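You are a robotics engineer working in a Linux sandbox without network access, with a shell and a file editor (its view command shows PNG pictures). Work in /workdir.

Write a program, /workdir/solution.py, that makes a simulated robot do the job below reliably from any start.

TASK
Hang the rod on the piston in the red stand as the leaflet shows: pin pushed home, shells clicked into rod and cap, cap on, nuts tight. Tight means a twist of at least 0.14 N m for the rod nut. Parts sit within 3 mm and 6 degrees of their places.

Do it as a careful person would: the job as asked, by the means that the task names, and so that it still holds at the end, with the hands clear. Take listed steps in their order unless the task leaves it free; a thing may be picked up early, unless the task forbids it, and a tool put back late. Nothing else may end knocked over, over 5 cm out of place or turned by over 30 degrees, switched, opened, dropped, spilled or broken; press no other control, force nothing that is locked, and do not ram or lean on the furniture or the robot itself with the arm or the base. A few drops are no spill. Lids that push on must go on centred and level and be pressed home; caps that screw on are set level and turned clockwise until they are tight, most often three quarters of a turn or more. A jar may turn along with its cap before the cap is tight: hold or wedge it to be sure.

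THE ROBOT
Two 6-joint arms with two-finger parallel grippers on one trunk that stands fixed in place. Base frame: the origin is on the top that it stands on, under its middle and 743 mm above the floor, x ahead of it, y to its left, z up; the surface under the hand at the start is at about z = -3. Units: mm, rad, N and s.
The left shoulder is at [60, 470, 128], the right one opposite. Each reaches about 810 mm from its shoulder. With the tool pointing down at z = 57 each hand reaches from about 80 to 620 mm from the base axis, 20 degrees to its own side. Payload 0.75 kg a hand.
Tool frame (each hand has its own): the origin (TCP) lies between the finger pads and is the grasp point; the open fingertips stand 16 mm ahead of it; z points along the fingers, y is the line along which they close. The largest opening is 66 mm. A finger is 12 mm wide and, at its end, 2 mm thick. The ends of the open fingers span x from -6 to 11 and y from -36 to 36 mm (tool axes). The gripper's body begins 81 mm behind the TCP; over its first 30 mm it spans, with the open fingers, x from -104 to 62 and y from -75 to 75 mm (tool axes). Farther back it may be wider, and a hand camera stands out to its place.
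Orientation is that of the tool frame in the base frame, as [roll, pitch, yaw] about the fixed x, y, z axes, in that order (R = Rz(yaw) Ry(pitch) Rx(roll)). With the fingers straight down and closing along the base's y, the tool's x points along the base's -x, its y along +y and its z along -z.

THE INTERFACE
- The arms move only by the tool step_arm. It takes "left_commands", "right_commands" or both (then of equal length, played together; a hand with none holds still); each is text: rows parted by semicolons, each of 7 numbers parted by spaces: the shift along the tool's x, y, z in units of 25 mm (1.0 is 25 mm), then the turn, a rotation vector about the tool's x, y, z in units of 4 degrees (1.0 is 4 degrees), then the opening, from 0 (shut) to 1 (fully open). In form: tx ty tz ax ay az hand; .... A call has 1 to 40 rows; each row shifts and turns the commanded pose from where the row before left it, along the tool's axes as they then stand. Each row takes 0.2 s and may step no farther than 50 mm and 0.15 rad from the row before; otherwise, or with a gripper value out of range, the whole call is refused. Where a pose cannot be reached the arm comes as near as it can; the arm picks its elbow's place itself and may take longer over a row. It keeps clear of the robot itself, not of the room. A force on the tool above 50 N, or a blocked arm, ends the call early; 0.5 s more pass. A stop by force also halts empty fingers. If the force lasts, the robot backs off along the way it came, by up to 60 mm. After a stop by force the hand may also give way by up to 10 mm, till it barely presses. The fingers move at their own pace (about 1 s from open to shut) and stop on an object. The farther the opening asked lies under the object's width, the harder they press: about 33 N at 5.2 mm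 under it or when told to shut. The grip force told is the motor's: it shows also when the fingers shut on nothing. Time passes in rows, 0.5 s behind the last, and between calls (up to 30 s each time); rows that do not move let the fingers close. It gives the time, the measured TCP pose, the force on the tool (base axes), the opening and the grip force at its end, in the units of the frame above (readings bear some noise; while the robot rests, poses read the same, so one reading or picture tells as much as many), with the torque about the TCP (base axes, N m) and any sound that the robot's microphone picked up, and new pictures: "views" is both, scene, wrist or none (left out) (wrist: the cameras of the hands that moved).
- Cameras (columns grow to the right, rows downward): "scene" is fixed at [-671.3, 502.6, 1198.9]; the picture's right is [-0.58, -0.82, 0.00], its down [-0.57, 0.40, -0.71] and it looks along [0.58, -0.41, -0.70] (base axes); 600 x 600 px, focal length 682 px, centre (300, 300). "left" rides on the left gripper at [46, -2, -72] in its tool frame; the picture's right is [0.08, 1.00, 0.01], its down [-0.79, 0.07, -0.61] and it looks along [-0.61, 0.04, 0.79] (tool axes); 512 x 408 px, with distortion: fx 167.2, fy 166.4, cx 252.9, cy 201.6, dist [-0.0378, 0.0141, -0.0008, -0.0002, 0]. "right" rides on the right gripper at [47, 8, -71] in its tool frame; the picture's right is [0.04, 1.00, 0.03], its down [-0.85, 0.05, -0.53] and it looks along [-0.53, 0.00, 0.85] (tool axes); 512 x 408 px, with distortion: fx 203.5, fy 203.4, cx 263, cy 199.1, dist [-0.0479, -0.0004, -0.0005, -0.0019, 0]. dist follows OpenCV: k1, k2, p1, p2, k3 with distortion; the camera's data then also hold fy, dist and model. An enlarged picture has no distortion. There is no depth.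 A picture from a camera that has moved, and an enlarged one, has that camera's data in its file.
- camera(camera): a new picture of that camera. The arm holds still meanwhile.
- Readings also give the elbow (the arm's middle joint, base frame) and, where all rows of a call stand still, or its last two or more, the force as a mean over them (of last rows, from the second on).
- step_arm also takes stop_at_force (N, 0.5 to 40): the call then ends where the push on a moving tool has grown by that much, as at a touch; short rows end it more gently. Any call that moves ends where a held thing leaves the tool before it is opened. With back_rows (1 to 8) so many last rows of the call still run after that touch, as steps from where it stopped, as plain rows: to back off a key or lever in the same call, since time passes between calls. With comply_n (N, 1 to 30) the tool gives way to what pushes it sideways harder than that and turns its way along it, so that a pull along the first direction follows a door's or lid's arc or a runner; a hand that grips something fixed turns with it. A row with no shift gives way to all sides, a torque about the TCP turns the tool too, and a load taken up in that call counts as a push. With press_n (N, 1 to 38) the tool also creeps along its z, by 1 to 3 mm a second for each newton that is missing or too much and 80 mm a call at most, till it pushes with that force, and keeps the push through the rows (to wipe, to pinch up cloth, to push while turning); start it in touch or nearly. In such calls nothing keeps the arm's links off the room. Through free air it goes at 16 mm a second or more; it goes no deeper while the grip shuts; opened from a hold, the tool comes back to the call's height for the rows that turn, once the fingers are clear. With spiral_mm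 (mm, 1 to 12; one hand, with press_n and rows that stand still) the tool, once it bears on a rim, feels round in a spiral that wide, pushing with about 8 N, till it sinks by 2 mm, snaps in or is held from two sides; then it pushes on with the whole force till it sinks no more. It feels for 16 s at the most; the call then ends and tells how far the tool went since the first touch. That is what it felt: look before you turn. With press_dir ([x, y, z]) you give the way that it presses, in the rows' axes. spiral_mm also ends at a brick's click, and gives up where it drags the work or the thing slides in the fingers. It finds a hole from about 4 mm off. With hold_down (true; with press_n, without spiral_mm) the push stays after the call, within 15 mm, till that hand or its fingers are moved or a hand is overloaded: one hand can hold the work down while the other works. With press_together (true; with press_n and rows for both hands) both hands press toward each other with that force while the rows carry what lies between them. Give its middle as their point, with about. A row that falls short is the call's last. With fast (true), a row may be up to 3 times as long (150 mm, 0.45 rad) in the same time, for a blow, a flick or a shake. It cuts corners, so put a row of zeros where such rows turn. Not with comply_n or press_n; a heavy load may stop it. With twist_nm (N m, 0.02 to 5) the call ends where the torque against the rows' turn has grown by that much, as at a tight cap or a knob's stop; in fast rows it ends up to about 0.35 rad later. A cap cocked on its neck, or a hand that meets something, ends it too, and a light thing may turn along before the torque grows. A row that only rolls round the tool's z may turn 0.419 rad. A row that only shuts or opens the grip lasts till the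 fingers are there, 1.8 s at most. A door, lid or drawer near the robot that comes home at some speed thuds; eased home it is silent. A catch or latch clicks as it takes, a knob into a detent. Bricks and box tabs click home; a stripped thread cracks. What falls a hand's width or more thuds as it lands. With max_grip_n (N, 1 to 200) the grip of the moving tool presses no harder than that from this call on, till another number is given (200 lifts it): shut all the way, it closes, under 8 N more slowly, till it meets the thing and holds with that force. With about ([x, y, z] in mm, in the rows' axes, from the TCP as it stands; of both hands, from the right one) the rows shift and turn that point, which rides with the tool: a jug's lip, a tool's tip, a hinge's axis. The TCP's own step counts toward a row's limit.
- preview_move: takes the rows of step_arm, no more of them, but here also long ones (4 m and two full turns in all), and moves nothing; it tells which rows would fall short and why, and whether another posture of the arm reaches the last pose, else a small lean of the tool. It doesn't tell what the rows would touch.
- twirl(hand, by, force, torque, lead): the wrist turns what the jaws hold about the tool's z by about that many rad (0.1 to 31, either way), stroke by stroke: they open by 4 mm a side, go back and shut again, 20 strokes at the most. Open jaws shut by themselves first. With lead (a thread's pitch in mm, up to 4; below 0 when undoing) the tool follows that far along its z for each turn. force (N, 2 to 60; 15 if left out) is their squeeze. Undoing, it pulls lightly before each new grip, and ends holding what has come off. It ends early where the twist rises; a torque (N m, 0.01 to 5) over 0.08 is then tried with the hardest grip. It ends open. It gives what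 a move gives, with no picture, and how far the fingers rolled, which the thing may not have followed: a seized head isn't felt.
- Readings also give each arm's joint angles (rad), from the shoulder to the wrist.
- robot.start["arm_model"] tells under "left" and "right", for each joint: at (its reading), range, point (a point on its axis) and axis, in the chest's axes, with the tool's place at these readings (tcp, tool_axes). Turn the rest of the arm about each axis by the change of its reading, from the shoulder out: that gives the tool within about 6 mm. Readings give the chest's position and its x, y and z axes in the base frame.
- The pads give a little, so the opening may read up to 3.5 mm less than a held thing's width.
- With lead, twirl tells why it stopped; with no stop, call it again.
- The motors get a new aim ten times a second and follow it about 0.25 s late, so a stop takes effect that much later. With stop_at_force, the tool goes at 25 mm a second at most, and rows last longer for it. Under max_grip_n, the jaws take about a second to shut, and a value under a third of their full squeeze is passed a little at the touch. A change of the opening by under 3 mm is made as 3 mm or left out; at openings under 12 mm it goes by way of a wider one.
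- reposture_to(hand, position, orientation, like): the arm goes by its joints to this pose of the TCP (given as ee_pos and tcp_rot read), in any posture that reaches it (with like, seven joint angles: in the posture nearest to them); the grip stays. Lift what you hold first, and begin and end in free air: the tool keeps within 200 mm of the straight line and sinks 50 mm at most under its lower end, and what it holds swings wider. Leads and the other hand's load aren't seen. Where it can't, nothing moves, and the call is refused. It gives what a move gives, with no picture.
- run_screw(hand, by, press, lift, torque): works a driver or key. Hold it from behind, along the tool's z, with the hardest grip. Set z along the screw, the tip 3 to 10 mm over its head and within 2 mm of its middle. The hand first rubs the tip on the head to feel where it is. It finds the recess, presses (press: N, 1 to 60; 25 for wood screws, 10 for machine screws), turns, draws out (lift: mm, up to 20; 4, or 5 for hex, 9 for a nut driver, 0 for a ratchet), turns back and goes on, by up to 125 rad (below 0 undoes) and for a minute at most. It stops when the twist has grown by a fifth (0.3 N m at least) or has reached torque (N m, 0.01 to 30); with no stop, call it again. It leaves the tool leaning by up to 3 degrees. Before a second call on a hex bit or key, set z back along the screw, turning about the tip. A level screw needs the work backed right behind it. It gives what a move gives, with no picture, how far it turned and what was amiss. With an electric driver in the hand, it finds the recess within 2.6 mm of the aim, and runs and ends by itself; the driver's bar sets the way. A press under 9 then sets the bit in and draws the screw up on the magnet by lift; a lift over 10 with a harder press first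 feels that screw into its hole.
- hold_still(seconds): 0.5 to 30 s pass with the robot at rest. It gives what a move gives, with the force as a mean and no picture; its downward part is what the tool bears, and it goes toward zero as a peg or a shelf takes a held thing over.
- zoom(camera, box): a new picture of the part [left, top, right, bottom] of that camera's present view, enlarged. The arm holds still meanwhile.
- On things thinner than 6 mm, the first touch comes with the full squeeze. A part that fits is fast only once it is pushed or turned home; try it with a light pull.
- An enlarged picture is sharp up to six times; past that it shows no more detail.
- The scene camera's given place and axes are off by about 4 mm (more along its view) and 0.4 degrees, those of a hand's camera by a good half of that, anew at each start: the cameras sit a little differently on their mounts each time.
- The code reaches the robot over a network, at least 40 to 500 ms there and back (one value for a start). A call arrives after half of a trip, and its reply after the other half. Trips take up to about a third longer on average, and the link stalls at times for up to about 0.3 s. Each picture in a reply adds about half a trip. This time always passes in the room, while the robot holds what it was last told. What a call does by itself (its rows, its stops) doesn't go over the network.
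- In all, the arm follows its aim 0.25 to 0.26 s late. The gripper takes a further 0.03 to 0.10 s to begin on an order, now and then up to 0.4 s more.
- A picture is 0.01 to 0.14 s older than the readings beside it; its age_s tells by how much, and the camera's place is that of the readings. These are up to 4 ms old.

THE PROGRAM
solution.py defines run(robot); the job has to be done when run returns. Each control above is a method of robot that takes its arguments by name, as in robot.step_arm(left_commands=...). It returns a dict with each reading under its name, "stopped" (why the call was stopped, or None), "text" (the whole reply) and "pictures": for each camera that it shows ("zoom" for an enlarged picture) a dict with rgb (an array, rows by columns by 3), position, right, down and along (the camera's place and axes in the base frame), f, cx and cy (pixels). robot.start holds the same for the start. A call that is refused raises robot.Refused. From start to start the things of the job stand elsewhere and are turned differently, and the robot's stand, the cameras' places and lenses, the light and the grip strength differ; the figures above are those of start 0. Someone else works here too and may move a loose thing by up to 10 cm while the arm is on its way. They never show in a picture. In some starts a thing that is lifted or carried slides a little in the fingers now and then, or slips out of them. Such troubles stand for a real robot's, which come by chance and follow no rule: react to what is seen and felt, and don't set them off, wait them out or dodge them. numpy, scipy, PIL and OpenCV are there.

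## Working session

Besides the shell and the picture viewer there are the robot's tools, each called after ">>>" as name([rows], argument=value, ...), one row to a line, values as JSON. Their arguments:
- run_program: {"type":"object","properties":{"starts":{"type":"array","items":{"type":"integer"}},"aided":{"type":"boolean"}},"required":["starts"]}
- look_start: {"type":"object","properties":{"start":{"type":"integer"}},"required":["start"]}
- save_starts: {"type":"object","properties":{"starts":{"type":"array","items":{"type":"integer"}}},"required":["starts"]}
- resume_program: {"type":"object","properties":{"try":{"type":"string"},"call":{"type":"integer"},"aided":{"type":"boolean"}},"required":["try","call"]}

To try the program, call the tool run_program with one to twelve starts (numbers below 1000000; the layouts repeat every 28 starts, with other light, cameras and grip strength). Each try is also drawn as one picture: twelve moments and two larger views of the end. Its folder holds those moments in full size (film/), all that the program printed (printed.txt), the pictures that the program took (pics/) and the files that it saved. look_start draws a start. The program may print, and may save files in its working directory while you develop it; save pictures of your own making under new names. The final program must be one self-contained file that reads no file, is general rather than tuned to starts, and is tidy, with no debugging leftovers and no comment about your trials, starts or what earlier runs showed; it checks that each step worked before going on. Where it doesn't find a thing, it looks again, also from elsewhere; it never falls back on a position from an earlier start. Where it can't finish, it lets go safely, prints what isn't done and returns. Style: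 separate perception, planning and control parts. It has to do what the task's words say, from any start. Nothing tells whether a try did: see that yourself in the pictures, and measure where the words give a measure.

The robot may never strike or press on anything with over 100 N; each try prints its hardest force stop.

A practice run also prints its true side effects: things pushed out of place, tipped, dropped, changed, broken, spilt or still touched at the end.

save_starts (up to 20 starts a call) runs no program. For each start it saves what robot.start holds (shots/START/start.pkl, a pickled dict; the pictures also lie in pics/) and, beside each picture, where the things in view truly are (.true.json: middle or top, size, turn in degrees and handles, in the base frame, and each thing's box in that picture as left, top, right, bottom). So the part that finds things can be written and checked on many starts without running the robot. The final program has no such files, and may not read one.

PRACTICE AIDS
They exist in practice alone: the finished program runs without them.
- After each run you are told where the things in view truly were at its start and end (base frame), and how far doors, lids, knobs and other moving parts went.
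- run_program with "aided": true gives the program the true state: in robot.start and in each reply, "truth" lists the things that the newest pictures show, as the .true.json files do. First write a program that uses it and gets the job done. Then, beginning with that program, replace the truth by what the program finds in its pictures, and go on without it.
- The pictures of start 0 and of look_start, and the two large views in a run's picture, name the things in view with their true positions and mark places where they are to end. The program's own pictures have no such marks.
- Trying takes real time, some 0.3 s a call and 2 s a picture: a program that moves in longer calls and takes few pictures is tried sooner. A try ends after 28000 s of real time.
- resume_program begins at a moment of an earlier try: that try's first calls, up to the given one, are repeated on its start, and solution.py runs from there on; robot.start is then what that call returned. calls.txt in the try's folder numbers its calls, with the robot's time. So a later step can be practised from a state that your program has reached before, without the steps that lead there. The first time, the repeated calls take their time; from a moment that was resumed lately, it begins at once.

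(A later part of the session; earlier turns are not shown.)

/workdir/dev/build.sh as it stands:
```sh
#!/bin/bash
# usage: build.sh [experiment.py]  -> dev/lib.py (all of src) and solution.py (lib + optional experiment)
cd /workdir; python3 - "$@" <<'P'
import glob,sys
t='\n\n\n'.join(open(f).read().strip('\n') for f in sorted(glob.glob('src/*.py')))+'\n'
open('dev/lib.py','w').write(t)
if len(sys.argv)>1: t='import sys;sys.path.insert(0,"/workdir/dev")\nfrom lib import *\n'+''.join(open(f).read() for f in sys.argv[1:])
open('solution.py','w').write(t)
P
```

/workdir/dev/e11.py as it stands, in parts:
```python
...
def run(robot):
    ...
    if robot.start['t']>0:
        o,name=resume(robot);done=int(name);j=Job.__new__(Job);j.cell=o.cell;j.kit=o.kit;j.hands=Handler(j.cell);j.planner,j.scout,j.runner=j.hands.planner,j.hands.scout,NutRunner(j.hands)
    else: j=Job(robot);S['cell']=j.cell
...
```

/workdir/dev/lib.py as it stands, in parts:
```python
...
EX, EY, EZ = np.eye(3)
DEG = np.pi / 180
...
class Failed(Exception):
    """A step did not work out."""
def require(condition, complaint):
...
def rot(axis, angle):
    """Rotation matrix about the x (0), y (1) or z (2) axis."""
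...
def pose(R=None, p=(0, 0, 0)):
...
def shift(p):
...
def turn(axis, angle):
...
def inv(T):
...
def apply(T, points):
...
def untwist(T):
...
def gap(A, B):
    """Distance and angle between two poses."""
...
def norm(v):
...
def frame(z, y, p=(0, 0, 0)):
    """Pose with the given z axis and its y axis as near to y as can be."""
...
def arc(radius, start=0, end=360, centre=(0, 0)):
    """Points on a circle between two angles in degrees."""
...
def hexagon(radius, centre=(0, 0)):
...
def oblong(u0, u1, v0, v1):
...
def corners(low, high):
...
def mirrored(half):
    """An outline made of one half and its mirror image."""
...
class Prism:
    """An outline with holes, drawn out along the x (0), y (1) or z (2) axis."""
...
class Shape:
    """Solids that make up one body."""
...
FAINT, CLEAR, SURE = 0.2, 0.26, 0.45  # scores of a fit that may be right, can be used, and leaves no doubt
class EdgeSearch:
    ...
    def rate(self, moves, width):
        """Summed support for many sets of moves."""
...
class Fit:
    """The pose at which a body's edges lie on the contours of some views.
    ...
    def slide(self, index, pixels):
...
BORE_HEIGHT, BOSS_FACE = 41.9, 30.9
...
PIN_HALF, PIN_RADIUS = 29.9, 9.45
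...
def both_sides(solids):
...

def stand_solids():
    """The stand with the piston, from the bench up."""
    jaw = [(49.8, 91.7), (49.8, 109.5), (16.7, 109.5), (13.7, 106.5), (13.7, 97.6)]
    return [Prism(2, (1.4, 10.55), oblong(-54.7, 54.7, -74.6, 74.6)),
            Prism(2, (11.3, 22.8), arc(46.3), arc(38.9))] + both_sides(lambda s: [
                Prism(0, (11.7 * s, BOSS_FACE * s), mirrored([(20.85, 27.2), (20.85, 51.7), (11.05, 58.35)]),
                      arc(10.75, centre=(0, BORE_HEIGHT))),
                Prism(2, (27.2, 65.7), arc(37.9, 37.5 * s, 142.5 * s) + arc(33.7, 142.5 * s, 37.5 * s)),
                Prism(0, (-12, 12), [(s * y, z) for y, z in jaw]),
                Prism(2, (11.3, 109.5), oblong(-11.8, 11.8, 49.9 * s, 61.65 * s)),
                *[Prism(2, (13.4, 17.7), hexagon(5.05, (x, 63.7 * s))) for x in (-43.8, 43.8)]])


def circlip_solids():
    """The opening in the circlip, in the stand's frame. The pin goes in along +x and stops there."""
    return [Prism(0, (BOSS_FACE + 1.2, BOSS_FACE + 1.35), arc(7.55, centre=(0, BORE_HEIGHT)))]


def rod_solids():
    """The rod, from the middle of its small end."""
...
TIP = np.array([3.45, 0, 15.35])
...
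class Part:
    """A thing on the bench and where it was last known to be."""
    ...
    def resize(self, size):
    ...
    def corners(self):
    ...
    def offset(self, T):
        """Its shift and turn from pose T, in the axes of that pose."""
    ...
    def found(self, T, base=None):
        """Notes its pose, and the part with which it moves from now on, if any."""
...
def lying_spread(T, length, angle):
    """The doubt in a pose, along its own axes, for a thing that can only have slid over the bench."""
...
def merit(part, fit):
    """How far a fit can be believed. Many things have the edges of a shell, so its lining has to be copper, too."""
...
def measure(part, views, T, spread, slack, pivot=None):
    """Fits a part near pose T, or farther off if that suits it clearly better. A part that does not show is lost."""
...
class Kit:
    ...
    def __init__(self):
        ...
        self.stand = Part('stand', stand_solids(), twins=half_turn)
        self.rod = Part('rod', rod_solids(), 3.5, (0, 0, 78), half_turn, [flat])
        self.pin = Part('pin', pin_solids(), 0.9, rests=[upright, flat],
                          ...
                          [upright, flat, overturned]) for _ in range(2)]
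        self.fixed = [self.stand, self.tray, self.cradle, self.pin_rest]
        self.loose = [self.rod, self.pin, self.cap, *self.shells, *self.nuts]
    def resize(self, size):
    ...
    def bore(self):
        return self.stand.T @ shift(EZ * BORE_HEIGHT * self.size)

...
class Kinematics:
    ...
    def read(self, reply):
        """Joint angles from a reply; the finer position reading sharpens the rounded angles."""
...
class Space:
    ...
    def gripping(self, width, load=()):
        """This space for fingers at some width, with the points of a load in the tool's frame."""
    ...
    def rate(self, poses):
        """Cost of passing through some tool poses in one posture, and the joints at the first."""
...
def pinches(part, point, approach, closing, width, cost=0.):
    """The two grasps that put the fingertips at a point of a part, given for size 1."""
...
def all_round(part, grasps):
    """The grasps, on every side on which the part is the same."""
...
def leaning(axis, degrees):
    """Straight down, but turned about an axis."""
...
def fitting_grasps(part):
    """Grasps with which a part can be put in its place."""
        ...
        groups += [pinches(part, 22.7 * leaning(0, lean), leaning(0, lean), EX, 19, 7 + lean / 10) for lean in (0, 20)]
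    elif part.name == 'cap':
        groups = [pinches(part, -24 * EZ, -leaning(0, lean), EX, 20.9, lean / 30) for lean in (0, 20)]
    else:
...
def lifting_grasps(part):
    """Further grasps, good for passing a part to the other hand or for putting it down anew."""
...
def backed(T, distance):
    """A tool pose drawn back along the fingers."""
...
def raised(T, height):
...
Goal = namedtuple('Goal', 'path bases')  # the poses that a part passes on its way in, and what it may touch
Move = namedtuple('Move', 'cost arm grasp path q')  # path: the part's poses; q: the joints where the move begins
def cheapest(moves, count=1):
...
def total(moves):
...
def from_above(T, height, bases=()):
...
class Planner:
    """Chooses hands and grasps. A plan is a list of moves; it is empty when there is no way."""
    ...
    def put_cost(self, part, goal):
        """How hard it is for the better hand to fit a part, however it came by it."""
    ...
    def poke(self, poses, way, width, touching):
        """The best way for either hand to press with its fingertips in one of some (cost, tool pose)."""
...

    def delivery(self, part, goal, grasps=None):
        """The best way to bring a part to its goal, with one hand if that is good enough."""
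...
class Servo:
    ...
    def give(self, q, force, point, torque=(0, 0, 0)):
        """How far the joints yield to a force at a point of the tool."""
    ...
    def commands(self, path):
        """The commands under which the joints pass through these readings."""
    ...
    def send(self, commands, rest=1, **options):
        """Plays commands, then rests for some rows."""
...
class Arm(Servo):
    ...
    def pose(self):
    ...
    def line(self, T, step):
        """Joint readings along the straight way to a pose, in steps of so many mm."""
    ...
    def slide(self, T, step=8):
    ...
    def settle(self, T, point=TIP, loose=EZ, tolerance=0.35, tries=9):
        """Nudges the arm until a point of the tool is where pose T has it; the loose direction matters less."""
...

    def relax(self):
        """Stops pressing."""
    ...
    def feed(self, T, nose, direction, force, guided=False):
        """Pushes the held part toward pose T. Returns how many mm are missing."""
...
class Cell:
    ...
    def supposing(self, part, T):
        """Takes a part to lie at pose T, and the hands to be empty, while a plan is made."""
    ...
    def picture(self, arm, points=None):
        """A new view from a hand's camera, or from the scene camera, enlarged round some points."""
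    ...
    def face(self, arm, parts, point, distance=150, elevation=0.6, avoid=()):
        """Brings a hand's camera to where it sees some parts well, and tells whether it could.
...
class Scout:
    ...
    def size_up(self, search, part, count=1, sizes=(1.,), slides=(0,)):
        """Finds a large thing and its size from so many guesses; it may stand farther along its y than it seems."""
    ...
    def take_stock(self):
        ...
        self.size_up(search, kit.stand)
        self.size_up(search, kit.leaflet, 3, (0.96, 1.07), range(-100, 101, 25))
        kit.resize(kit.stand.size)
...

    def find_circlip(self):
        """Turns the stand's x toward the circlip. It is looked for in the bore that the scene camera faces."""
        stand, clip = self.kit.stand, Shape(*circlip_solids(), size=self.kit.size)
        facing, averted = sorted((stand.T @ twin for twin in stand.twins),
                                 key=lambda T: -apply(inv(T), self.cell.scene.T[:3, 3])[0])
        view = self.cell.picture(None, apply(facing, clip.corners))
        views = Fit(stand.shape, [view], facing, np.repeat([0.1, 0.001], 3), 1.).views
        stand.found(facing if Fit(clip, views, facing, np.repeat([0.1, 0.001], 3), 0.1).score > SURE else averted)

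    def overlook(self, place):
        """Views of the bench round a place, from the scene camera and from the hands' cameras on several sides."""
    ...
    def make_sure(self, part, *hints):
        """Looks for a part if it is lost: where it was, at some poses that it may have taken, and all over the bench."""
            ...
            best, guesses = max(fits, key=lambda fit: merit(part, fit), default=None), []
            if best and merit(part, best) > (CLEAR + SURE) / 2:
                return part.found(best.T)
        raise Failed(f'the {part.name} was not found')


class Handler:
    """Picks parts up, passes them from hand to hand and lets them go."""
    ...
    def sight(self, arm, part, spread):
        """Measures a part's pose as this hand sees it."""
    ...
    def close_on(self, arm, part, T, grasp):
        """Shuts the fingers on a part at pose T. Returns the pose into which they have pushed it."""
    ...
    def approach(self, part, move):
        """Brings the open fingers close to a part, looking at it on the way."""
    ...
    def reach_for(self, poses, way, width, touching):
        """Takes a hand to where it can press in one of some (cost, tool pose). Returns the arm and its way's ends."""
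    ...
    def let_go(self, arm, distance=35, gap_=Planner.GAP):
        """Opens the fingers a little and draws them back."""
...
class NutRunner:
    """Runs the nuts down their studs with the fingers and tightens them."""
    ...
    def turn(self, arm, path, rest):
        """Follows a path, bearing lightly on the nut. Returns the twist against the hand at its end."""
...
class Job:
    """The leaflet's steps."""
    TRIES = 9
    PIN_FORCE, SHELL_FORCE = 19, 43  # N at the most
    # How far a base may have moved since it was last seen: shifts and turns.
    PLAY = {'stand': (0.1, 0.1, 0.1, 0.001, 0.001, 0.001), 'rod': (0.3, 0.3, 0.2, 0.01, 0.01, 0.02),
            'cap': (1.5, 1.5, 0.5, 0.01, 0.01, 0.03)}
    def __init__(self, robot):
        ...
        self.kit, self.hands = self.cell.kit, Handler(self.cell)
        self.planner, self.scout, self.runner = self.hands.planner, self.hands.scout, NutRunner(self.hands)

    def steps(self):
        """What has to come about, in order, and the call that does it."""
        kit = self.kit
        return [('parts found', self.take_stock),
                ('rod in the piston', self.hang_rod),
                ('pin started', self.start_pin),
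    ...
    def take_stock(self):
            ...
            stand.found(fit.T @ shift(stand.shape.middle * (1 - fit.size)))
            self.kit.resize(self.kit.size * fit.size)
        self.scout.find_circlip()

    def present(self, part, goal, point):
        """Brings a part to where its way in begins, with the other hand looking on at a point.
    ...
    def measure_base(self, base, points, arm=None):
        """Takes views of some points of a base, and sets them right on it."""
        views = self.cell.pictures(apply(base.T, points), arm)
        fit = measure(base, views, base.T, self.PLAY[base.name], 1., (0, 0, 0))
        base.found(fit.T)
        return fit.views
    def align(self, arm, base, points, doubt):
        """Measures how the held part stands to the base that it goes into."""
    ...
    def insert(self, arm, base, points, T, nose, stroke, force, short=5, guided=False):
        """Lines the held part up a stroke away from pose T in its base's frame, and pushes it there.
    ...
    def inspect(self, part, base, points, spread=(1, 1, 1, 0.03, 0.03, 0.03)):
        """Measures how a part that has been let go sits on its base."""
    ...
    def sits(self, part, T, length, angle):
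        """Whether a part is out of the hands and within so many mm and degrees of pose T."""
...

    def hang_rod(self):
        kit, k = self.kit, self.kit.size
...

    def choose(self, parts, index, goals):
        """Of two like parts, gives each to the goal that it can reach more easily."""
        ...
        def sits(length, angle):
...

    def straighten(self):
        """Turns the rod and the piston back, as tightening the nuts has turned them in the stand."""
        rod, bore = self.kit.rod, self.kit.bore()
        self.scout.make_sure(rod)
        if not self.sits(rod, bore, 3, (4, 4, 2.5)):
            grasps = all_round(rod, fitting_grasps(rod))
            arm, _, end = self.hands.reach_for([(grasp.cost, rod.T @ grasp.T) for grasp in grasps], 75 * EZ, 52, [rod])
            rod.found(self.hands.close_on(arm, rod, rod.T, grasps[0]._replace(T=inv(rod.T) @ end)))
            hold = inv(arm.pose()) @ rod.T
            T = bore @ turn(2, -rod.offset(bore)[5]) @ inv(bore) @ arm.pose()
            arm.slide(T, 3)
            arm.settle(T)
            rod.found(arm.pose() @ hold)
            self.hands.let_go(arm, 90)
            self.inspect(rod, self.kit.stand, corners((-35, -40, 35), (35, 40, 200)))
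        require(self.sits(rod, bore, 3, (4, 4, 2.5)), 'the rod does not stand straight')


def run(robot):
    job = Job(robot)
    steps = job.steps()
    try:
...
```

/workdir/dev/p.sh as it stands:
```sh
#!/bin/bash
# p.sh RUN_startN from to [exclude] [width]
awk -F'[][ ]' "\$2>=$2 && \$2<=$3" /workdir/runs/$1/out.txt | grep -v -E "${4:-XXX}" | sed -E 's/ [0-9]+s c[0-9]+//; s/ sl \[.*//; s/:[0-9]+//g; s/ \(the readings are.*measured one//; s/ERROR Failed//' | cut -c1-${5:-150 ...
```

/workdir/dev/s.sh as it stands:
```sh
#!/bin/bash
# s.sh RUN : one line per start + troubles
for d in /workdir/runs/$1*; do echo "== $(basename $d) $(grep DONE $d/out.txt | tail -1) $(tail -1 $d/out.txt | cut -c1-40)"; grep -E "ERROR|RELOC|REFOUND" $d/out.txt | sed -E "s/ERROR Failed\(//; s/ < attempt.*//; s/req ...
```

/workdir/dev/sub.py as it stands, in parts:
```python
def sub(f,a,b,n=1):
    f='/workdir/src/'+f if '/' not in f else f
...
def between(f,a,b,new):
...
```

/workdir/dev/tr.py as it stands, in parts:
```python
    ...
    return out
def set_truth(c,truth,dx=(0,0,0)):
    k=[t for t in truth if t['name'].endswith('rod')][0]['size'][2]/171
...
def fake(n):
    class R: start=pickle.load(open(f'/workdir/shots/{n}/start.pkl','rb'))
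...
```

```bash
cd /workdir/dev
cat > /tmp/p.py <<'E'
from sub import *
between('13','def stand_solids():','def circlip_solids','''def stand_solids():
    """The stand, from the bench up."""
    jaw = [(49.8, 91.7), (49.8, 109.5), (16.7, 109.5), (13.7, 106.5), (13.7, 97.6)]
    return [Prism(2, (1.4, 10.55), oblong(-54.7, 54.7, -74.6, 74.6)),
            Prism(2, (11.3, 22.8), arc(46.3), arc(38.9))] + both_sides(lambda s: [
                Prism(0, (-12, 12), [(s * y, z) for y, z in jaw]),
                Prism(2, (11.3, 109.5), oblong(-11.8, 11.8, 49.9 * s, 61.65 * s)),
                *[Prism(2, (13.4, 17.7), hexagon(5.05, (x, 63.7 * s))) for x in (-43.8, 43.8)]])


def piston_solids():
    """The piston's bosses and skirt, placed like the stand."""
    return both_sides(lambda s: [
        Prism(0, (11.7 * s, BOSS_FACE * s), mirrored([(20.85, 27.2), (20.85, 51.7), (11.05, 58.35)]),
              arc(10.75, centre=(0, BORE_HEIGHT))),
        Prism(2, (27.2, 65.7), arc(37.9, 37.5 * s, 142.5 * s) + arc(33.7, 142.5 * s, 37.5 * s))])


''')
sub('13',"in the stand's frame. The pin","in the piston's frame. The pin")
sub('13','''        self.rod = Part(''','''        self.piston = Part('piston', piston_solids(), twins=half_turn)
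        self.rod = Part(''')
sub('13','self.fixed = [self.stand, self.tray','self.fixed = [self.stand, self.piston, self.tray')
sub('13','return self.stand.T @ shift(EZ * BORE','return self.piston.T @ shift(EZ * BORE')
sub('23','''    elif part.name == 'cap':
        groups = [pinches(part, (0, 27''','''    elif part.name == 'piston':
        groups = [pinches(part, R @ (0, 35.5, 57), R @ leaning(1, lean), R[:, 1], 6, 0.)
                  for lean in (-60, -45, -30, 30, 45, 60) for R in (rot(2, angle * DEG) for angle in range(-40, 41, 10))]
    elif part.name == 'cap':
        groups = [pinches(part, (0, 27''')
sub('24','''    def delivery(self''','''    def swivel(self, part, angle):
        """The grip from which a hand can turn a standing part farthest toward an angle, the short or the long way."""
        moves, ways = [], [way for way in (angle, angle - np.sign(angle) * 2 * np.pi) if abs(way) < 3.4]
        for arm in self.cell.arms:
            space = self.cell.space(arm, [part], alone=True)
            for grasp, way in itertools.product(all_round(part, lifting_grasps(part)), ways):
                path = [part.T @ turn(2, a) for a in np.linspace(0, way, int(abs(way) / 0.1) + 2)]
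                tools = [backed(part.T @ grasp.T, distance) for distance in (self.STANDOFF, 20, 0)]
                for count in range(2, len(path) + 1):
                    cost, q = space.gripping(grasp.width + 2 * self.GAP).rate(tools + [path[count - 1] @ grasp.T])
                    if q is None:
                        break
                    moves.append(Move(cost + 20 / (count - 1), arm, grasp, path[:count], q))
        return cheapest(moves)

    def delivery(self''')
sub('31','''    def relax(self):''','''    def shove(self, T, direction, force, point=TIP):
        """Pushes toward pose T for a moment, harder than the arm may do for long. Returns how many mm are missing."""
        def missing():
            return (apply(T, point) - apply(self.pose(), point)) @ direction

        self.relax()
        self.settle(shift(-(missing() + (0 if self.held else 2)) * direction) @ T, point, direction, 0.8, 3)
        command = self.commands(self.line(shift(min(8 - missing(), 0) * direction) @ T, 1000))[-1]
        with contextlib.suppress(Failed):
            self.send([command + self.give(self.q, force * (direction - 0.05 * EZ), point)], rest=4)
        self.relax()
        return missing()

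    def relax(self):''')
sub('33','''        self.size_up(search, kit.leaflet, 3''','''        kit.piston.found(kit.stand.T)
        self.size_up(search, kit.leaflet, 3''')
between('33','    def find_circlip','    def overlook','''    def find_circlip(self):
        """Turns the piston's x toward the circlip. It is looked for in the bore that the scene camera faces."""
        piston, clip = self.kit.piston, Shape(*circlip_solids(), size=self.kit.size)
        facing, averted = sorted((piston.T @ twin for twin in piston.twins),
                                 key=lambda T: -apply(inv(T), self.cell.scene.T[:3, 3])[0])
        view = self.cell.picture(None, apply(facing, clip.corners))
        views = Fit(piston.shape, [view], facing, np.repeat([0.1, 0.001], 3), 1.).views
        piston.found(facing if Fit(clip, views, facing, np.repeat([0.1, 0.001], 3), 0.1).score > SURE else averted)

''')
sub('33','''            if best and merit(part, best) > (CLEAR + SURE) / 2:
                return part.found(best.T)
''','''            if best and merit(part, best) > (CLEAR + SURE) / 2:
                last = best.T if part.T is None else part.T
                return part.found(min((best.T @ twin for twin in part.twins), key=lambda T: gap(T, last)[1]))
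''')
# ---- job
sub('36',"""    PLAY = {'stand': (0.1, 0.1, 0.1, 0.001, 0.001, 0.001), 'rod'""","""    PLAY = {'piston': (0.5, 0.5, 0.1, 0.003, 0.003, 0.02), 'rod'""")
sub('36',"""                ('rod in the piston', self.hang_rod),""","""                ("piston's bore within reach", self.turn_piston),
                ('rod in the piston', self.hang_rod),""")
sub('36','''NutRunner(self.hands)

''','''NutRunner(self.hands)
        self.facing = None  # the pose in which the piston is to stand

''')
sub('36','''            self.kit.resize(self.kit.size * fit.size)
        self.scout.find_circlip()
''','''            self.kit.piston.found(stand.T)
            self.kit.resize(self.kit.size * fit.size)
        self.scout.find_circlip()
        costs = [self.pin_cost(self.kit.piston.T @ twin) for twin in stand.twins]
        self.facing = self.kit.piston.T @ stand.twins[int(costs[0] > costs[1] + Planner.FAIR)]
''')
sub('36','''        fit = measure(base, views, base.T, self.PLAY[base.name], 1., (0, 0, 0))
''','''        if base is self.kit.piston:
            views = Fit(self.kit.stand.shape, views, self.kit.stand.T, np.repeat([0.1, 0.001], 3), 1.).views
        fit = measure(base, views, base.T, self.PLAY[base.name], 0.5 if base is self.kit.piston else 1., (0, 0, 0))
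''')
between('36','    def hang_rod(self):','    def choose(','''    def turn_piston(self):
        """Turns the piston in its stand, stroke by stroke, if the pin could not be brought in as it stood."""
        piston, scene = self.kit.piston, corners((-50, -50, 10), (50, 50, 70))
        self.scout.make_sure(piston)
        for _ in range(12):
            angle = untwist(inv(piston.T) @ self.facing)[5]
            if abs(angle) < 2.5 * DEG:
                return
            plan = self.planner.swivel(piston, angle + np.sign(angle) * DEG)
            require(plan, 'no hand can turn the piston')
            _, arm, grasp, path, _ = plan[0]
            self.hands.approach(piston, plan[0])
            hold = inv(arm.pose()) @ (self.hands.close_on(arm, piston, piston.T, grasp), piston.T)[1]
            hold = inv(arm.pose()) @ piston.T
            for T in piston.T @ inv(path[0]) @ path[1:]:
                arm.slide(T @ inv(hold), 3)
            piston.found(self.facing @ turn(2, untwist(inv(self.facing) @ arm.pose() @ hold)[5]))
            self.hands.let_go(arm, Planner.STANDOFF)
            piston.found(self.hands.sight(arm, piston, lying_spread(piston.T, 1, 0.08)))
            self.measure_base(piston, scene, arm)
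        raise Failed('the piston does not turn')

    def hang_rod(self):
        kit, k = self.kit, self.kit.size
        rod, piston, nose = kit.rod, kit.piston, np.zeros(3)
        whole, lower = corners((-40, -60, 25), (40, 60, 270)), corners((-35, -40, 25), (35, 40, 200))
        self.scout.make_sure(piston)
        self.scout.make_sure(rod, kit.bore())
        if not self.sits(rod, kit.bore(), 1.5, 4):
            goal = from_above(kit.bore(), 95 * k, [piston, kit.stand])
            arm, way = self.present(rod, goal, apply(kit.bore(), 50 * EZ))
            self.align(arm, piston, whole, 2)
            self.insert(arm, piston, whole, raised(way[-1], 35 * k), nose, -49 * k * EZ, 4)
            self.insert(arm, piston, lower, raised(way[-1], -2.5), nose, -34.5 * k * EZ, 8)
            self.hands.let_go(arm, 90)
            self.inspect(rod, piston, lower)
        require(self.sits(rod, kit.bore(), 1.5, 4), "the rod's eye is not in line with the piston's bore")

    def pin_goal(self):
        """The pin's way until it has passed half the rod's eye."""
        kit = self.kit
        return Goal([kit.bore() @ shift((depth - BOSS_FACE - PIN_HALF) * kit.size * EX) for depth in (-4, 10, 30)],
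                    [kit.piston, kit.stand, kit.rod])

    def pin_pushes(self):
        """The (cost, tool pose) in which the shut fingers' corner bears on the rim of the pin's end."""
        k = self.kit.size
        return [(abs(lean - 45) / 20 + abs(roll) / 100, self.kit.bore() @ shift(-PIN_HALF * k * EX) @ turn(0, roll * DEG)
                 @ frame(leaning(1, -lean), side * EY, -7 * k * EZ) @ shift(-TIP + 5 * side * EX))
                for roll in range(-75, 76, 15) for side in (1, -1) for lean in np.array([22, 30, 40, 50]) + 5 * side]

    def pin_cost(self, T):
        """How hard it would be to fit the pin if the piston had pose T."""
        kit = self.kit
        with self.cell.supposing(kit.piston, T), self.cell.supposing(kit.rod, kit.bore()):
            push = self.planner.poke(self.pin_pushes(), -36 * kit.size * T[:3, 0], 0, [kit.piston, kit.stand])
            return self.planner.put_cost(kit.pin, self.pin_goal()) + total(push)

    def pin_is_started(self):
        return self.sits(self.kit.pin, self.kit.bore(), (52 * self.kit.size, 3, 3), 10)

    def pin_shortfall(self):
        """Measures how many mm the pin has yet to go."""
        pin, piston = self.kit.pin, self.kit.piston
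        pin.found(self.kit.bore() @ shift(pin.offset(self.kit.bore())[0] * EX))
        tail = pin.offset(piston.T)[0] - PIN_HALF * pin.size
        self.inspect(pin, piston, corners((tail - 10, -35, 12), (0, 35, 70)), (2.5, 0.3, 0.3, 0.001, 0.01, 0.01))
        return -pin.offset(self.kit.bore())[0]

    def start_pin(self):
        kit = self.kit
        pin, piston, scene = kit.pin, kit.piston, corners((-100, -30, 17), (10, 30, 67))
        self.scout.make_sure(piston)
        self.scout.make_sure(pin, self.pin_goal().path[-1], kit.bore())
        if not self.pin_is_started():
            arm, way = self.present(pin, self.pin_goal(), apply(kit.bore(), -40 * EX))
            inward, nose = piston.T[:3, 0], PIN_HALF * kit.size * way[-1][0, :3]
            self.align(arm, piston, scene, 2)
            self.insert(arm, piston, scene, way[1], nose, -16 * kit.size * inward, 14, 7, True)
            missing = arm.feed(piston.T @ way[2], nose, inward, self.PIN_FORCE, guided=True)
            for force in self.SHOVES:
                if missing > 12:
                    missing = arm.shove(piston.T @ way[2] @ inv(arm.hold), inward, force)
            self.hands.let_go(arm)
            self.pin_shortfall()
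        require(self.pin_is_started(), 'the pin is not in the bore')

    def drive_pin(self):
        """Pushes the pin on until the circlip stops it."""
        self.start_pin()
        kit = self.kit
        pin, bore, inward = kit.pin, kit.bore(), kit.bore()[:3, 0]
        way = (pin.offset(bore)[0] - 4) * inward
        arm, start, end = self.hands.reach_for(self.pin_pushes(), way, 0, [pin, kit.piston, kit.stand, kit.rod])
        arm.slide(start, 5)
        arm.settle(start, loose=inward)
        arm.push(shift(-1.5 * inward) @ end, inward, self.PIN_FORCE)
        tight = arm.effort + 4 > self.PIN_FORCE
        missing = arm.push(shift(3 * inward) @ end, inward, min(arm.effort + 6, self.PIN_FORCE)) - 3
        for force in self.SHOVES:
            if tight:
                missing = arm.shove(end, inward, force)
                tight = missing > 2
        pin.found(shift(-max(missing, 0) * inward) @ bore)
        arm.relax()
        arm.slide(backed(start, 15))
        require(self.pin_shortfall() < 1.5, 'the pin does not go home')

    def check_pin(self):
        kit = self.kit
        end = apply(kit.bore(), -PIN_HALF * kit.size * EX)
        arms = sorted(self.cell.arms, key=lambda arm: norm(arm.pose()[:3, 3] - end))
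        any(self.cell.face(arm, [kit.pin, kit.piston], end) for arm in arms)
        if kit.piston.lost or kit.pin.lost or self.pin_shortfall() > 1.5:
            self.drive_pin()

''')
sub('36','''            hold = inv(arm.pose()) @ (self.hands.close_on(arm, piston, piston.T, grasp), piston.T)[1]
''','''            self.hands.close_on(arm, piston, piston.T, grasp)
''')
sub('36','''# N at the most
''','''# N at the most, in a steady push
    SHOVES = range(26, 41, 2)  # N, for a tight pin
''')
between('36','    def straighten(self):','def run(','''    def straighten(self):
        """Turns the rod and the piston back, as tightening the nuts has turned them in the stand."""
        rod, piston = self.kit.rod, self.kit.piston
        upright = self.facing @ shift(BORE_HEIGHT * rod.size * EZ)
        for part in (piston, rod):
            self.scout.make_sure(part)
        if not self.sits(rod, upright, 3, (4, 4, 2.5)):
            grasps = all_round(rod, fitting_grasps(rod))
            arm, _, end = self.hands.reach_for([(grasp.cost, rod.T @ grasp.T) for grasp in grasps], 75 * EZ, 52, [rod])
            rod.found(self.hands.close_on(arm, rod, rod.T, grasps[0]._replace(T=inv(rod.T) @ end)))
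            hold, angle = inv(arm.pose()) @ rod.T, rod.offset(upright)[5]
            T = upright @ turn(2, -angle - np.sign(angle) * DEG) @ inv(upright) @ arm.pose()
            arm.slide(T, 3)
            arm.settle(T)
            rod.found(arm.pose() @ hold)
            self.hands.let_go(arm, 90)
            self.inspect(rod, piston, corners((-35, -40, 25), (35, 40, 200)))
        require(self.sits(rod, upright, 3, 4), 'the rod does not stand straight')


''')
s=open('tr.py').read();print(s[s.index('def set_truth'):s.index('def cal')])
E
PYTHONPATH=.:$PYTHONPATH python3 /tmp/p.py; grep -n "def rel" -A10 dbg.py | cut -c1-250
```

```text
def set_truth(c,truth,dx=(0,0,0)):
    k=[t for t in truth if t['name'].endswith('rod')][0]['size'][2]/171
    kit=c.kit;kit.resize(k);sh=list(kit.shells);nu=list(kit.nuts);c.furniture=[]
    for t in truth:
        n=t['name'].split()[-1]
        if n=='leaflet': p=kit.leaflet;p.resize(t['size'][0]/412)
        elif n=='chart': continue
        else: p=sh.pop(0) if n=='shell' else nu.pop(0) if n=='nut' else getattr(kit,n.replace('piston','stand'))
        p.T=shift(dx)@truth_pose(t,k)
def fake(n):
    class R: start=pickle.load(open(f'/workdir/shots/{n}/start.pkl','rb'))
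    c=Cell(R);set_truth(c,all_truth(n));c.bench.z=c.kit.leaflet.T[2,3]
    if c.kit.stand.T is None: c.kit.stand.T=shift([165,0,c.bench.z])
    return c
import glob
CAL={int(f.split('start')[1].split('/')[0]):f for r in ('014','027','029') for f in sorted(glob.glob(f'/workdir/runs/{r}_start*/ck_cal.pkl'))}

72:def rel():
73-    ps=[t for t in S.get('seen',[])+S.get('all',[]) if t['name'].endswith('piston')]
74-    if ps: log('   TRUTH',' '.join('%s%s y%d t%d'%(t['name'].split()[-1],(np.subtract(t['centre'],ps[0]['centre'])).astype(int),t['yaw']-ps[0]['yaw'],t['tilt']) for t in S['seen'] if t is not ps[0] and norm(np.subtract(t['centre'],ps[0]['centre'])
75-def load(r):
76-    f=open(f'/workdir/runs/{r}/log.pkl','rb');L=[]
77-    try:
78-        while 1: L.append(pickle.load(f))
79-    except EOFError: return L
```

```bash
cd /workdir/dev; cat > /tmp/p.py <<'E'
from sub import *
sub('36','0, [kit.piston, kit.stand])\n            return','0, self.pin_goal().bases)\n            return')
sub('36','way, 0, [pin, kit.piston, kit.stand, kit.rod])','way, 0, [pin, *self.pin_goal().bases])')
sub('/workdir/dev/tr.py','''    if c.kit.stand.T is None: c.kit.stand.T=shift([165,0,c.bench.z])
''','''    x,y,a={19:(153,-26,4),20:(120,4,1),21:(133,-64,3),16:(164,-8,-1),5:(160,-40,0)}.get(n,(165,0,0))
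    if c.kit.stand.T is None: c.kit.stand.T=shift([x,y,c.bench.z])@turn(2,a*DEG)
    c.kit.piston.found(c.kit.stand.T)
''')
sub('/workdir/dev/e11.py','j.cell=o.cell;','j.cell=o.cell;j.facing=o.facing;')
E
PYTHONPATH=.:$PYTHONPATH python3 /tmp/p.py; ./build.sh dev/e11.py; cat > t24.py <<'E'
"""pin cost both ways, and swivel plans"""
from dbg import *
import tr
for n in map(int,sys.argv[1:]):
    c=tr.fake(n);j=Job.__new__(Job);j.cell=c;kit=j.kit=c.kit;j.hands=Handler(c);P=j.planner=j.hands.planner;t=time.time()
    cs=[j.pin_cost(kit.piston.T@w) for w in kit.stand.twins];out=['%d: %.0f/%.0f'%(n,*cs)]
    if cs[0]>cs[1]+8:
        F=kit.piston.T@turn(2,np.pi)
        for _ in range(9):
            a=untwist(inv(kit.piston.T)@F)[5]
            if abs(a)<0.04: break
            p=P.swivel(kit.piston,a)
            if not p: out.append('none');break
            m=p[0];tip=apply(m.path[0]@m.grasp.T,TIP)-kit.stand.T[:3,3];out.append('%s%d@%d/c%.0f'%(m.arm.hand[0],untwist(inv(m.path[0])@m.path[-1])[5]/DEG,np.arctan2(tip[1],tip[0])/DEG,m.cost));kit.piston.T=m.path[-1]
        out.append('%ds'%(time.time()-t))
    print(*out,end=' | ',flush=True)
E
export OMP_NUM_THREADS=1; (python3 t24.py 0 1 2 3 4 5 7 8 9 10 11 12 13 > /tmp/a.txt 2>&1 &  python3 t24.py $(seq 14 27) > /tmp/b.txt 2>&1; wait); cat /tmp/a.txt /tmp/b.txt
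```

```text
0: 6/3 | 1: 4/6 | 2: 7/3 | 3: 3/4 | 4: 6/3 | 5: 4/3 | 7: 4/2 | 8: 4/2 | 9: inf/2 r-39@66/c5 r-39@67/c5 l-45@-31/c6 l-39@-36/c6 l-16@-46/c8 25s | 10: 5/3 | 11: 3/2 | 12: 5/4 | 13: 5/2 | 14: 5/2 | 15: 6/2 | 16: 6/3 | 17: 7/2 | 18: 6/2 | 19: 7/3 | 20: inf/3 l33@-69/c6 l28@-65/c6 l28@-67/c6 r33@40/c6 r28@44/c6 r28@42/c6 25s | 21: 4/3 | 22: 5/2 | 23: 5/4 | 24: 4/2 | 25: 6/2 | 26: 4/3 | 27: 5/2 | 
```

```bash
cd /workdir; echo "LAST=5" > dev/last.py; dev/build.sh dev/e11.py dev/last.py
```

```text
(no output)
```

>>> run_program(starts=[76,37,81], aided=true)

```text
start 76: the program ran to its end; ended at 2879 s after 1718 calls; force stops 2, the hardest at 55 N; side effects: none; picture: runs/039_start76/film.png
truly, at the start (base frame, mm): studded rod middle [141.0, 180.0, 5.0], turned 146.0 degrees; wrist pin middle [103.0, 323.0, 17.0], turned -89.0 degrees; rod cap middle [271.0, -38.0, 10.0], turned -94.0 degrees; bearing shell middle [80.0, -75.0, 19.0], turned 129.0 degrees; bearing shell middle [237.0, -260.0, 6.0], turned 61.0 degrees; rod nut middle [151.0, -280.0, 0.0], turned 31.0 degrees; rod nut middle [133.0, -352.0, 0.0], turned -103.0 degrees; leaflet middle [395.0, 332.0, 134.0], turned -92.0 degrees; lead chart middle [714.0, 316.0, 137.0], turned 91.0 degrees
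truly, at the end (base frame, mm): studded rod middle [442.0, -63.0, 5.0], turned -32.0 degrees; wrist pin middle [103.0, 323.0, 17.0], turned -89.0 degrees; rod cap middle [271.0, -38.0, 10.0], turned -94.0 degrees; bearing shell middle [80.0, -75.0, 19.0], turned 129.0 degrees; bearing shell middle [237.0, -260.0, 6.0], turned 61.0 degrees; rod nut middle [151.0, -280.0, 0.0], turned 31.0 degrees; rod nut middle [133.0, -352.0, 0.0], turned -103.0 degrees; leaflet middle [395.0, 332.0, 134.0], turned -92.0 degrees

start 37: the program ran to its end; ended at 1341 s after 781 calls; force stops 1, the hardest at 52 N; side effects: none; picture: runs/039_start37/film.png
truly, at the start (base frame, mm): studded rod middle [119.0, 185.0, 8.0], turned -176.0 degrees; wrist pin middle [148.0, 306.0, 19.0], turned -93.0 degrees; rod cap middle [277.0, 133.0, 12.0], turned -156.0 degrees; bearing shell middle [111.0, 91.0, 8.0], turned -169.0 degrees; bearing shell middle [221.0, -84.0, 6.0], turned -122.0 degrees; rod nut middle [274.0, -172.0, 3.0], turned -53.0 degrees; rod nut middle [40.0, -234.0, 3.0], turned 138.0 degrees; bare piston middle [140.0, -14.0, 37.0], turned 177.0 degrees; leaflet middle [486.0, 165.0, 119.0], turned -86.0 degrees
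truly, at the end (base frame, mm): studded rod middle [138.0, -15.0, 115.0], turned 177.0 degrees; wrist pin middle [139.0, -14.0, 40.0], turned -93.0 degrees; rod cap middle [277.0, 133.0, 12.0], turned -156.0 degrees; bearing shell middle [111.0, 91.0, 8.0], turned -169.0 degrees; bearing shell middle [221.0, -84.0, 6.0], turned -122.0 degrees; rod nut middle [274.0, -172.0, 3.0], turned -53.0 degrees; rod nut middle [40.0, -234.0, 3.0], turned 138.0 degrees

start 81: the program ran to its end; ended at 670 s after 379 calls; force stops 0; side effects: none; picture: runs/039_start81/film.png
truly, at the start (base frame, mm): studded rod middle [182.0, 144.0, 2.0], turned 171.0 degrees; wrist pin middle [151.0, 310.0, 13.0], turned -88.0 degrees; rod cap middle [305.0, -47.0, 7.0], turned -98.0 degrees; bearing shell middle [343.0, -229.0, 2.0], turned -60.0 degrees; bearing shell middle [248.0, -437.0, 2.0], turned -69.0 degrees; rod nut middle [307.0, -158.0, -3.0], turned -13.0 degrees; rod nut middle [403.0, -146.0, -3.0], turned 82.0 degrees; leaflet middle [461.0, 231.0, 128.0], turned -76.0 degrees; bare piston middle [171.0, -10.0, 30.0], turned -178.0 degrees; lead chart middle [762.0, 309.0, 128.0], turned 92.0 degrees
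truly, at the end (base frame, mm): studded rod middle [172.0, -11.0, 103.0], turned 178.0 degrees; wrist pin middle [172.0, -10.0, 32.0], turned -93.0 degrees; rod cap middle [305.0, -47.0, 7.0], turned -98.0 degrees; bearing shell middle [343.0, -229.0, 2.0], turned -60.0 degrees; bearing shell middle [248.0, -437.0, 2.0], turned -69.0 degrees; rod nut middle [307.0, -158.0, -3.0], turned -13.0 degrees; rod nut middle [403.0, -146.0, -3.0], turned 82.0 degrees; leaflet middle [461.0, 231.0, 128.0], turned -76.0 degrees
```

```bash
cd /workdir; dev/s.sh 039 6 200; dev/p.sh 039_start76 62 130 'settle|travel' 130
```

```text
== 039_start37 [778 1330s c222] DONE pin pushed home [781 1341s c222] END
[132 288s] 'the right arm stopped: stopped in row 1 (right hand): the force on the tool passed its limit at 52 N (the readings are from after the stop); the commanded pose is now the measured one') ch
[146 317s] 'the right arm cannot move straight there') line < slide < approach < turn_piston
[216 419s] 'the fingers did not close well on the piston') close_on < turn_piston
[240 482s] REFOUND piston [136.46 -14.22 45.78] [ 0. -0. 1.]
[279 546s] 'the piston is not where it should be') measure < sight < turn_piston
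[303 601s] REFOUND piston [137.09 -14.09 45.85] [0. 0. 1.]
== 039_start76 [457 944s c184] DONE piston's bore within reach [1718 2879s c289] END
[58 150s] 'the stand is not where it should be') measure < size_up < quiet < take_stock < take_stock
[124 344s] 'the left arm stopped: stopped in row 1 (left hand): the force on the tool passed its limit at 52 N (the readings are from after the stop); the commanded pose is now the measured one') chec
[188 453s] 'the fingers did not close well on the piston') close_on < turn_piston
[213 511s] REFOUND piston [118.26 2.48 43.81] [-0. 0. 1.]
[238 565s] 'the left arm stopped: stopped in row 1 (left hand): the force on the tool passed its limit at 55 N (the readings are from after the stop); the commanded pose is now the measured one') chec
[276 637s] 'the left arm stopped: out of reach') check < send < set_fingers < let_go < turn_piston
== 039_start81 [376 655s c138] DONE pin pushed home [379 670s c139] END
[83 222s] 'the left arm stopped: stopped in row 9 (left hand): the held thing left the tool; the commanded pose is now the measured one') check < send < follow < slide < pick < acquire < fetch < prese
[108 267s] REFOUND rod [178.65 135.1 3.86] [-1. 0. -0.]
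[69] fit1 take_stock stand sc 0.47 [406, 407, 375] [-0.09 0.13 0.03 0.06 -0.06 0.02]
[69] fit2 take_stock stand sc 0.47 [401, 406, 377] [ 0. 0.01 0. 0. -0. -0. ]
[70] fit3 find_circlip piston sc 0.54 [257] [-0. -0. -0. 0.01 0. -0.01]
[70] fit4 find_circlip sc 0.09 [38] [ 0. 0. -0. -0. -0. -0.]
[70]    TRUTH 
[70] DONE parts found
[70] CHECKPOINT 1 call 70
[76] fit5 sight piston sc 0.59 [282, 246] [ 0.04 0.02 -0.12 -0.08 0.01 -0.02]
[79] fit6 sight piston sc 0.57 [260, 244] [ 0.12 -0.04 0.21 0.01 0.01 0.06]
[93] push left 4 missing 4.30 e 2.00 err [ 3.2 -0.22 3.55] deg 0.78 F [7.8, 5.0, 13.9]
[94] grip piston left dw -1.10
[105] fit7 sight piston sc 0.53 [233, 261] [ 0.5 -0. -0.21 -0.07 0.09 -9.58]
[107] fit8 measure_base stand sc 0.53 [273, 359] [ 0.03 -0. -0.06 -0.01 0.01 0. ]
[107] fit9 measure_base piston sc 0.54 [232, 260] [-0.1 -0. -0. 0.01 -0.01 -0.04]
[112] fit10 sight piston sc 0.54 [258, 261] [ 0.05 0.1 0.1 0. -0.03 0.08]
[115] fit11 sight piston sc 0.53 [227, 259] [ 0.19 0.05 0.06 -0. -0.01 0.11]
[124]   >> step_arm stops so far: 1, the hardest at 52 N | stopped in row 1 (left hand): the force on the tool passed its limit at
[124]    TRUTH 
[125]   >> step_arm stops so far: 1, the hardest at 52 N
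[126]   >> step_arm stops so far: 1, the hardest at 52 N
[127]   >> step_arm stops so far: 1, the hardest at 52 N
[128]   >> step_arm stops so far: 1, the hardest at 52 N
[129]   >> step_arm stops so far: 1, the hardest at 52 N
[130]   >> step_arm stops so far: 1, the hardest at 52 N
```

```bash
cd /workdir; for s in 76 37; do grep -E "push|grip|ERROR|sight|settle" runs/039_start$s/out.txt | awk -F'[][ ]' '$2<460' | sed -E 's/ [0-9]+s c[0-9]+//; s/ sl \[.*//; s/:[0-9]+//g; s/ERROR.*\) //; s/fit[0-9]+ sight piston//; s/\[[0-9, ]+\] \[/[/' | grep -E "push|grip|<" | cut -c1-100 | head -32; echo; done
```

```text
[58] measure < size_up < quiet < take_stock < take_stock < attempt
[93] push left 4 missing 4.30 e 2.00 err [ 3.2 -0.22 3.55] deg 0.78 F [7.8, 5.0, 13.9]
[94] grip piston left dw -1.10
[124] check < send < follow < settle < close_on < turn_piston < attempt
[151] push left 4 missing 12.88 e 2.00 err [ 9.16 -0.31 10.63] deg 1.14 F [9.4, 11.7, 38.6]
[152] grip piston left dw -1.40
[187] push left 4 missing 11.14 e 2.00 err [8.81 0.42 7.31] deg 0.91 F [21.6, -22.4, 15.9]
[188] require < close_on < turn_piston < attempt
[237] push left 4 missing 13.96 e 2.00 err [ 9.53 -0.78 12.78] deg 1.62 F [8.5, 8.6, 45.3]
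[238] check < send < set_fingers < close_on < turn_piston < attempt
[267] push left 4 missing 9.32 e 2.00 err [ 5.71 -3.43 11.08] deg 1.68 F [7.9, 15.8, 41.3]
[268] grip piston left dw -1.10
[276] check < send < set_fingers < let_go < turn_piston < attempt
[306] push right 4 missing 4.34 e 2.00 err [2.57 0.08 4.7 ] deg 1.19 F [8.2, 11.0, 10.2]
[307] grip piston right dw 0.00
[338] check < send < follow < settle < close_on < turn_piston < attempt
[360] check < send < follow < settle < close_on < turn_piston < attempt
[387] push right 4 missing -0.25 e 2.00 err [-1.69 0.5 1.18] deg 0.68 F [-5.5, -9.3, 11.2]
[388] grip piston right dw -0.80
[418] push right 4 missing 3.86 e 2.00 err [ 0.96 -0.73 4.26] deg 0.63 F [0.5, -1.5, 15.5]
[419] grip piston right dw 0.50
[443] push right 1 missing 0.07 e 0.00 err [ 1.12 0.46 -0.04] deg 0.09 F [0.5, 1.5, 3.4]
[444] grip piston right dw -1.10

[90] push right 4 missing 6.68 e 2.00 err [ 5.21 -1.64 3.94] deg 0.68 F [8.6, -0.7, 13.4]
[91] grip piston right dw -1.78
[131] push right 4 missing 11.83 e 2.00 err [ 7.83 1.73 12.37] deg 1.43 F [6.0, -8.3, 44.5]
[132] check < send < set_fingers < close_on < turn_piston < attempt
[146] line < slide < approach < turn_piston < attempt
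[173] push right 4 missing 9.77 e 2.00 err [ 5.9 1.11 10.48] deg 1.38 F [6.5, 3.2, 35.6]
[174] grip piston right dw -1.68
[215] push right 5 missing 5.99 e 2.00 err [5.75 1. 3.66] deg 1.23 F [16.4, 13.9, 10.5]
[216] require < close_on < turn_piston < attempt
[264] push left 4 missing 1.59 e 2.00 err [-1.43 -0.57 5.19] deg 0.97 F [-2.6, 1.1, 23.1]
[265] grip piston left dw 0.52
[279] measure < sight < turn_piston < attempt
[328] push left 4 missing 8.70 e 2.00 err [ 5.7 -0.39 11.06] deg 1.77 F [7.5, 0.9, 42.1]
[329] grip piston left dw -2.08
[342] check < send < follow < traverse < travel < approach < turn_piston < attempt
[371] push left 5 missing 0.43 e 2.00 err [ 2.29 1.22 -1.89] deg 0.98 F [5.6, 0.3, 9.6]
[372] grip piston left dw -1.28
[396] push left 1 missing 0.38 e 0.00 err [ 1.22 -0.19 -0.28] deg 0.16 F [0.9, -0.8, 2.4]
[397] grip piston left dw -1.28
[427] push right 4 missing 2.98 e 2.00 err [ 2.43 -0.21 2.65] deg 0.73 F [4.1, 0.6, 6.1]
[428] grip piston right dw -1.78
```

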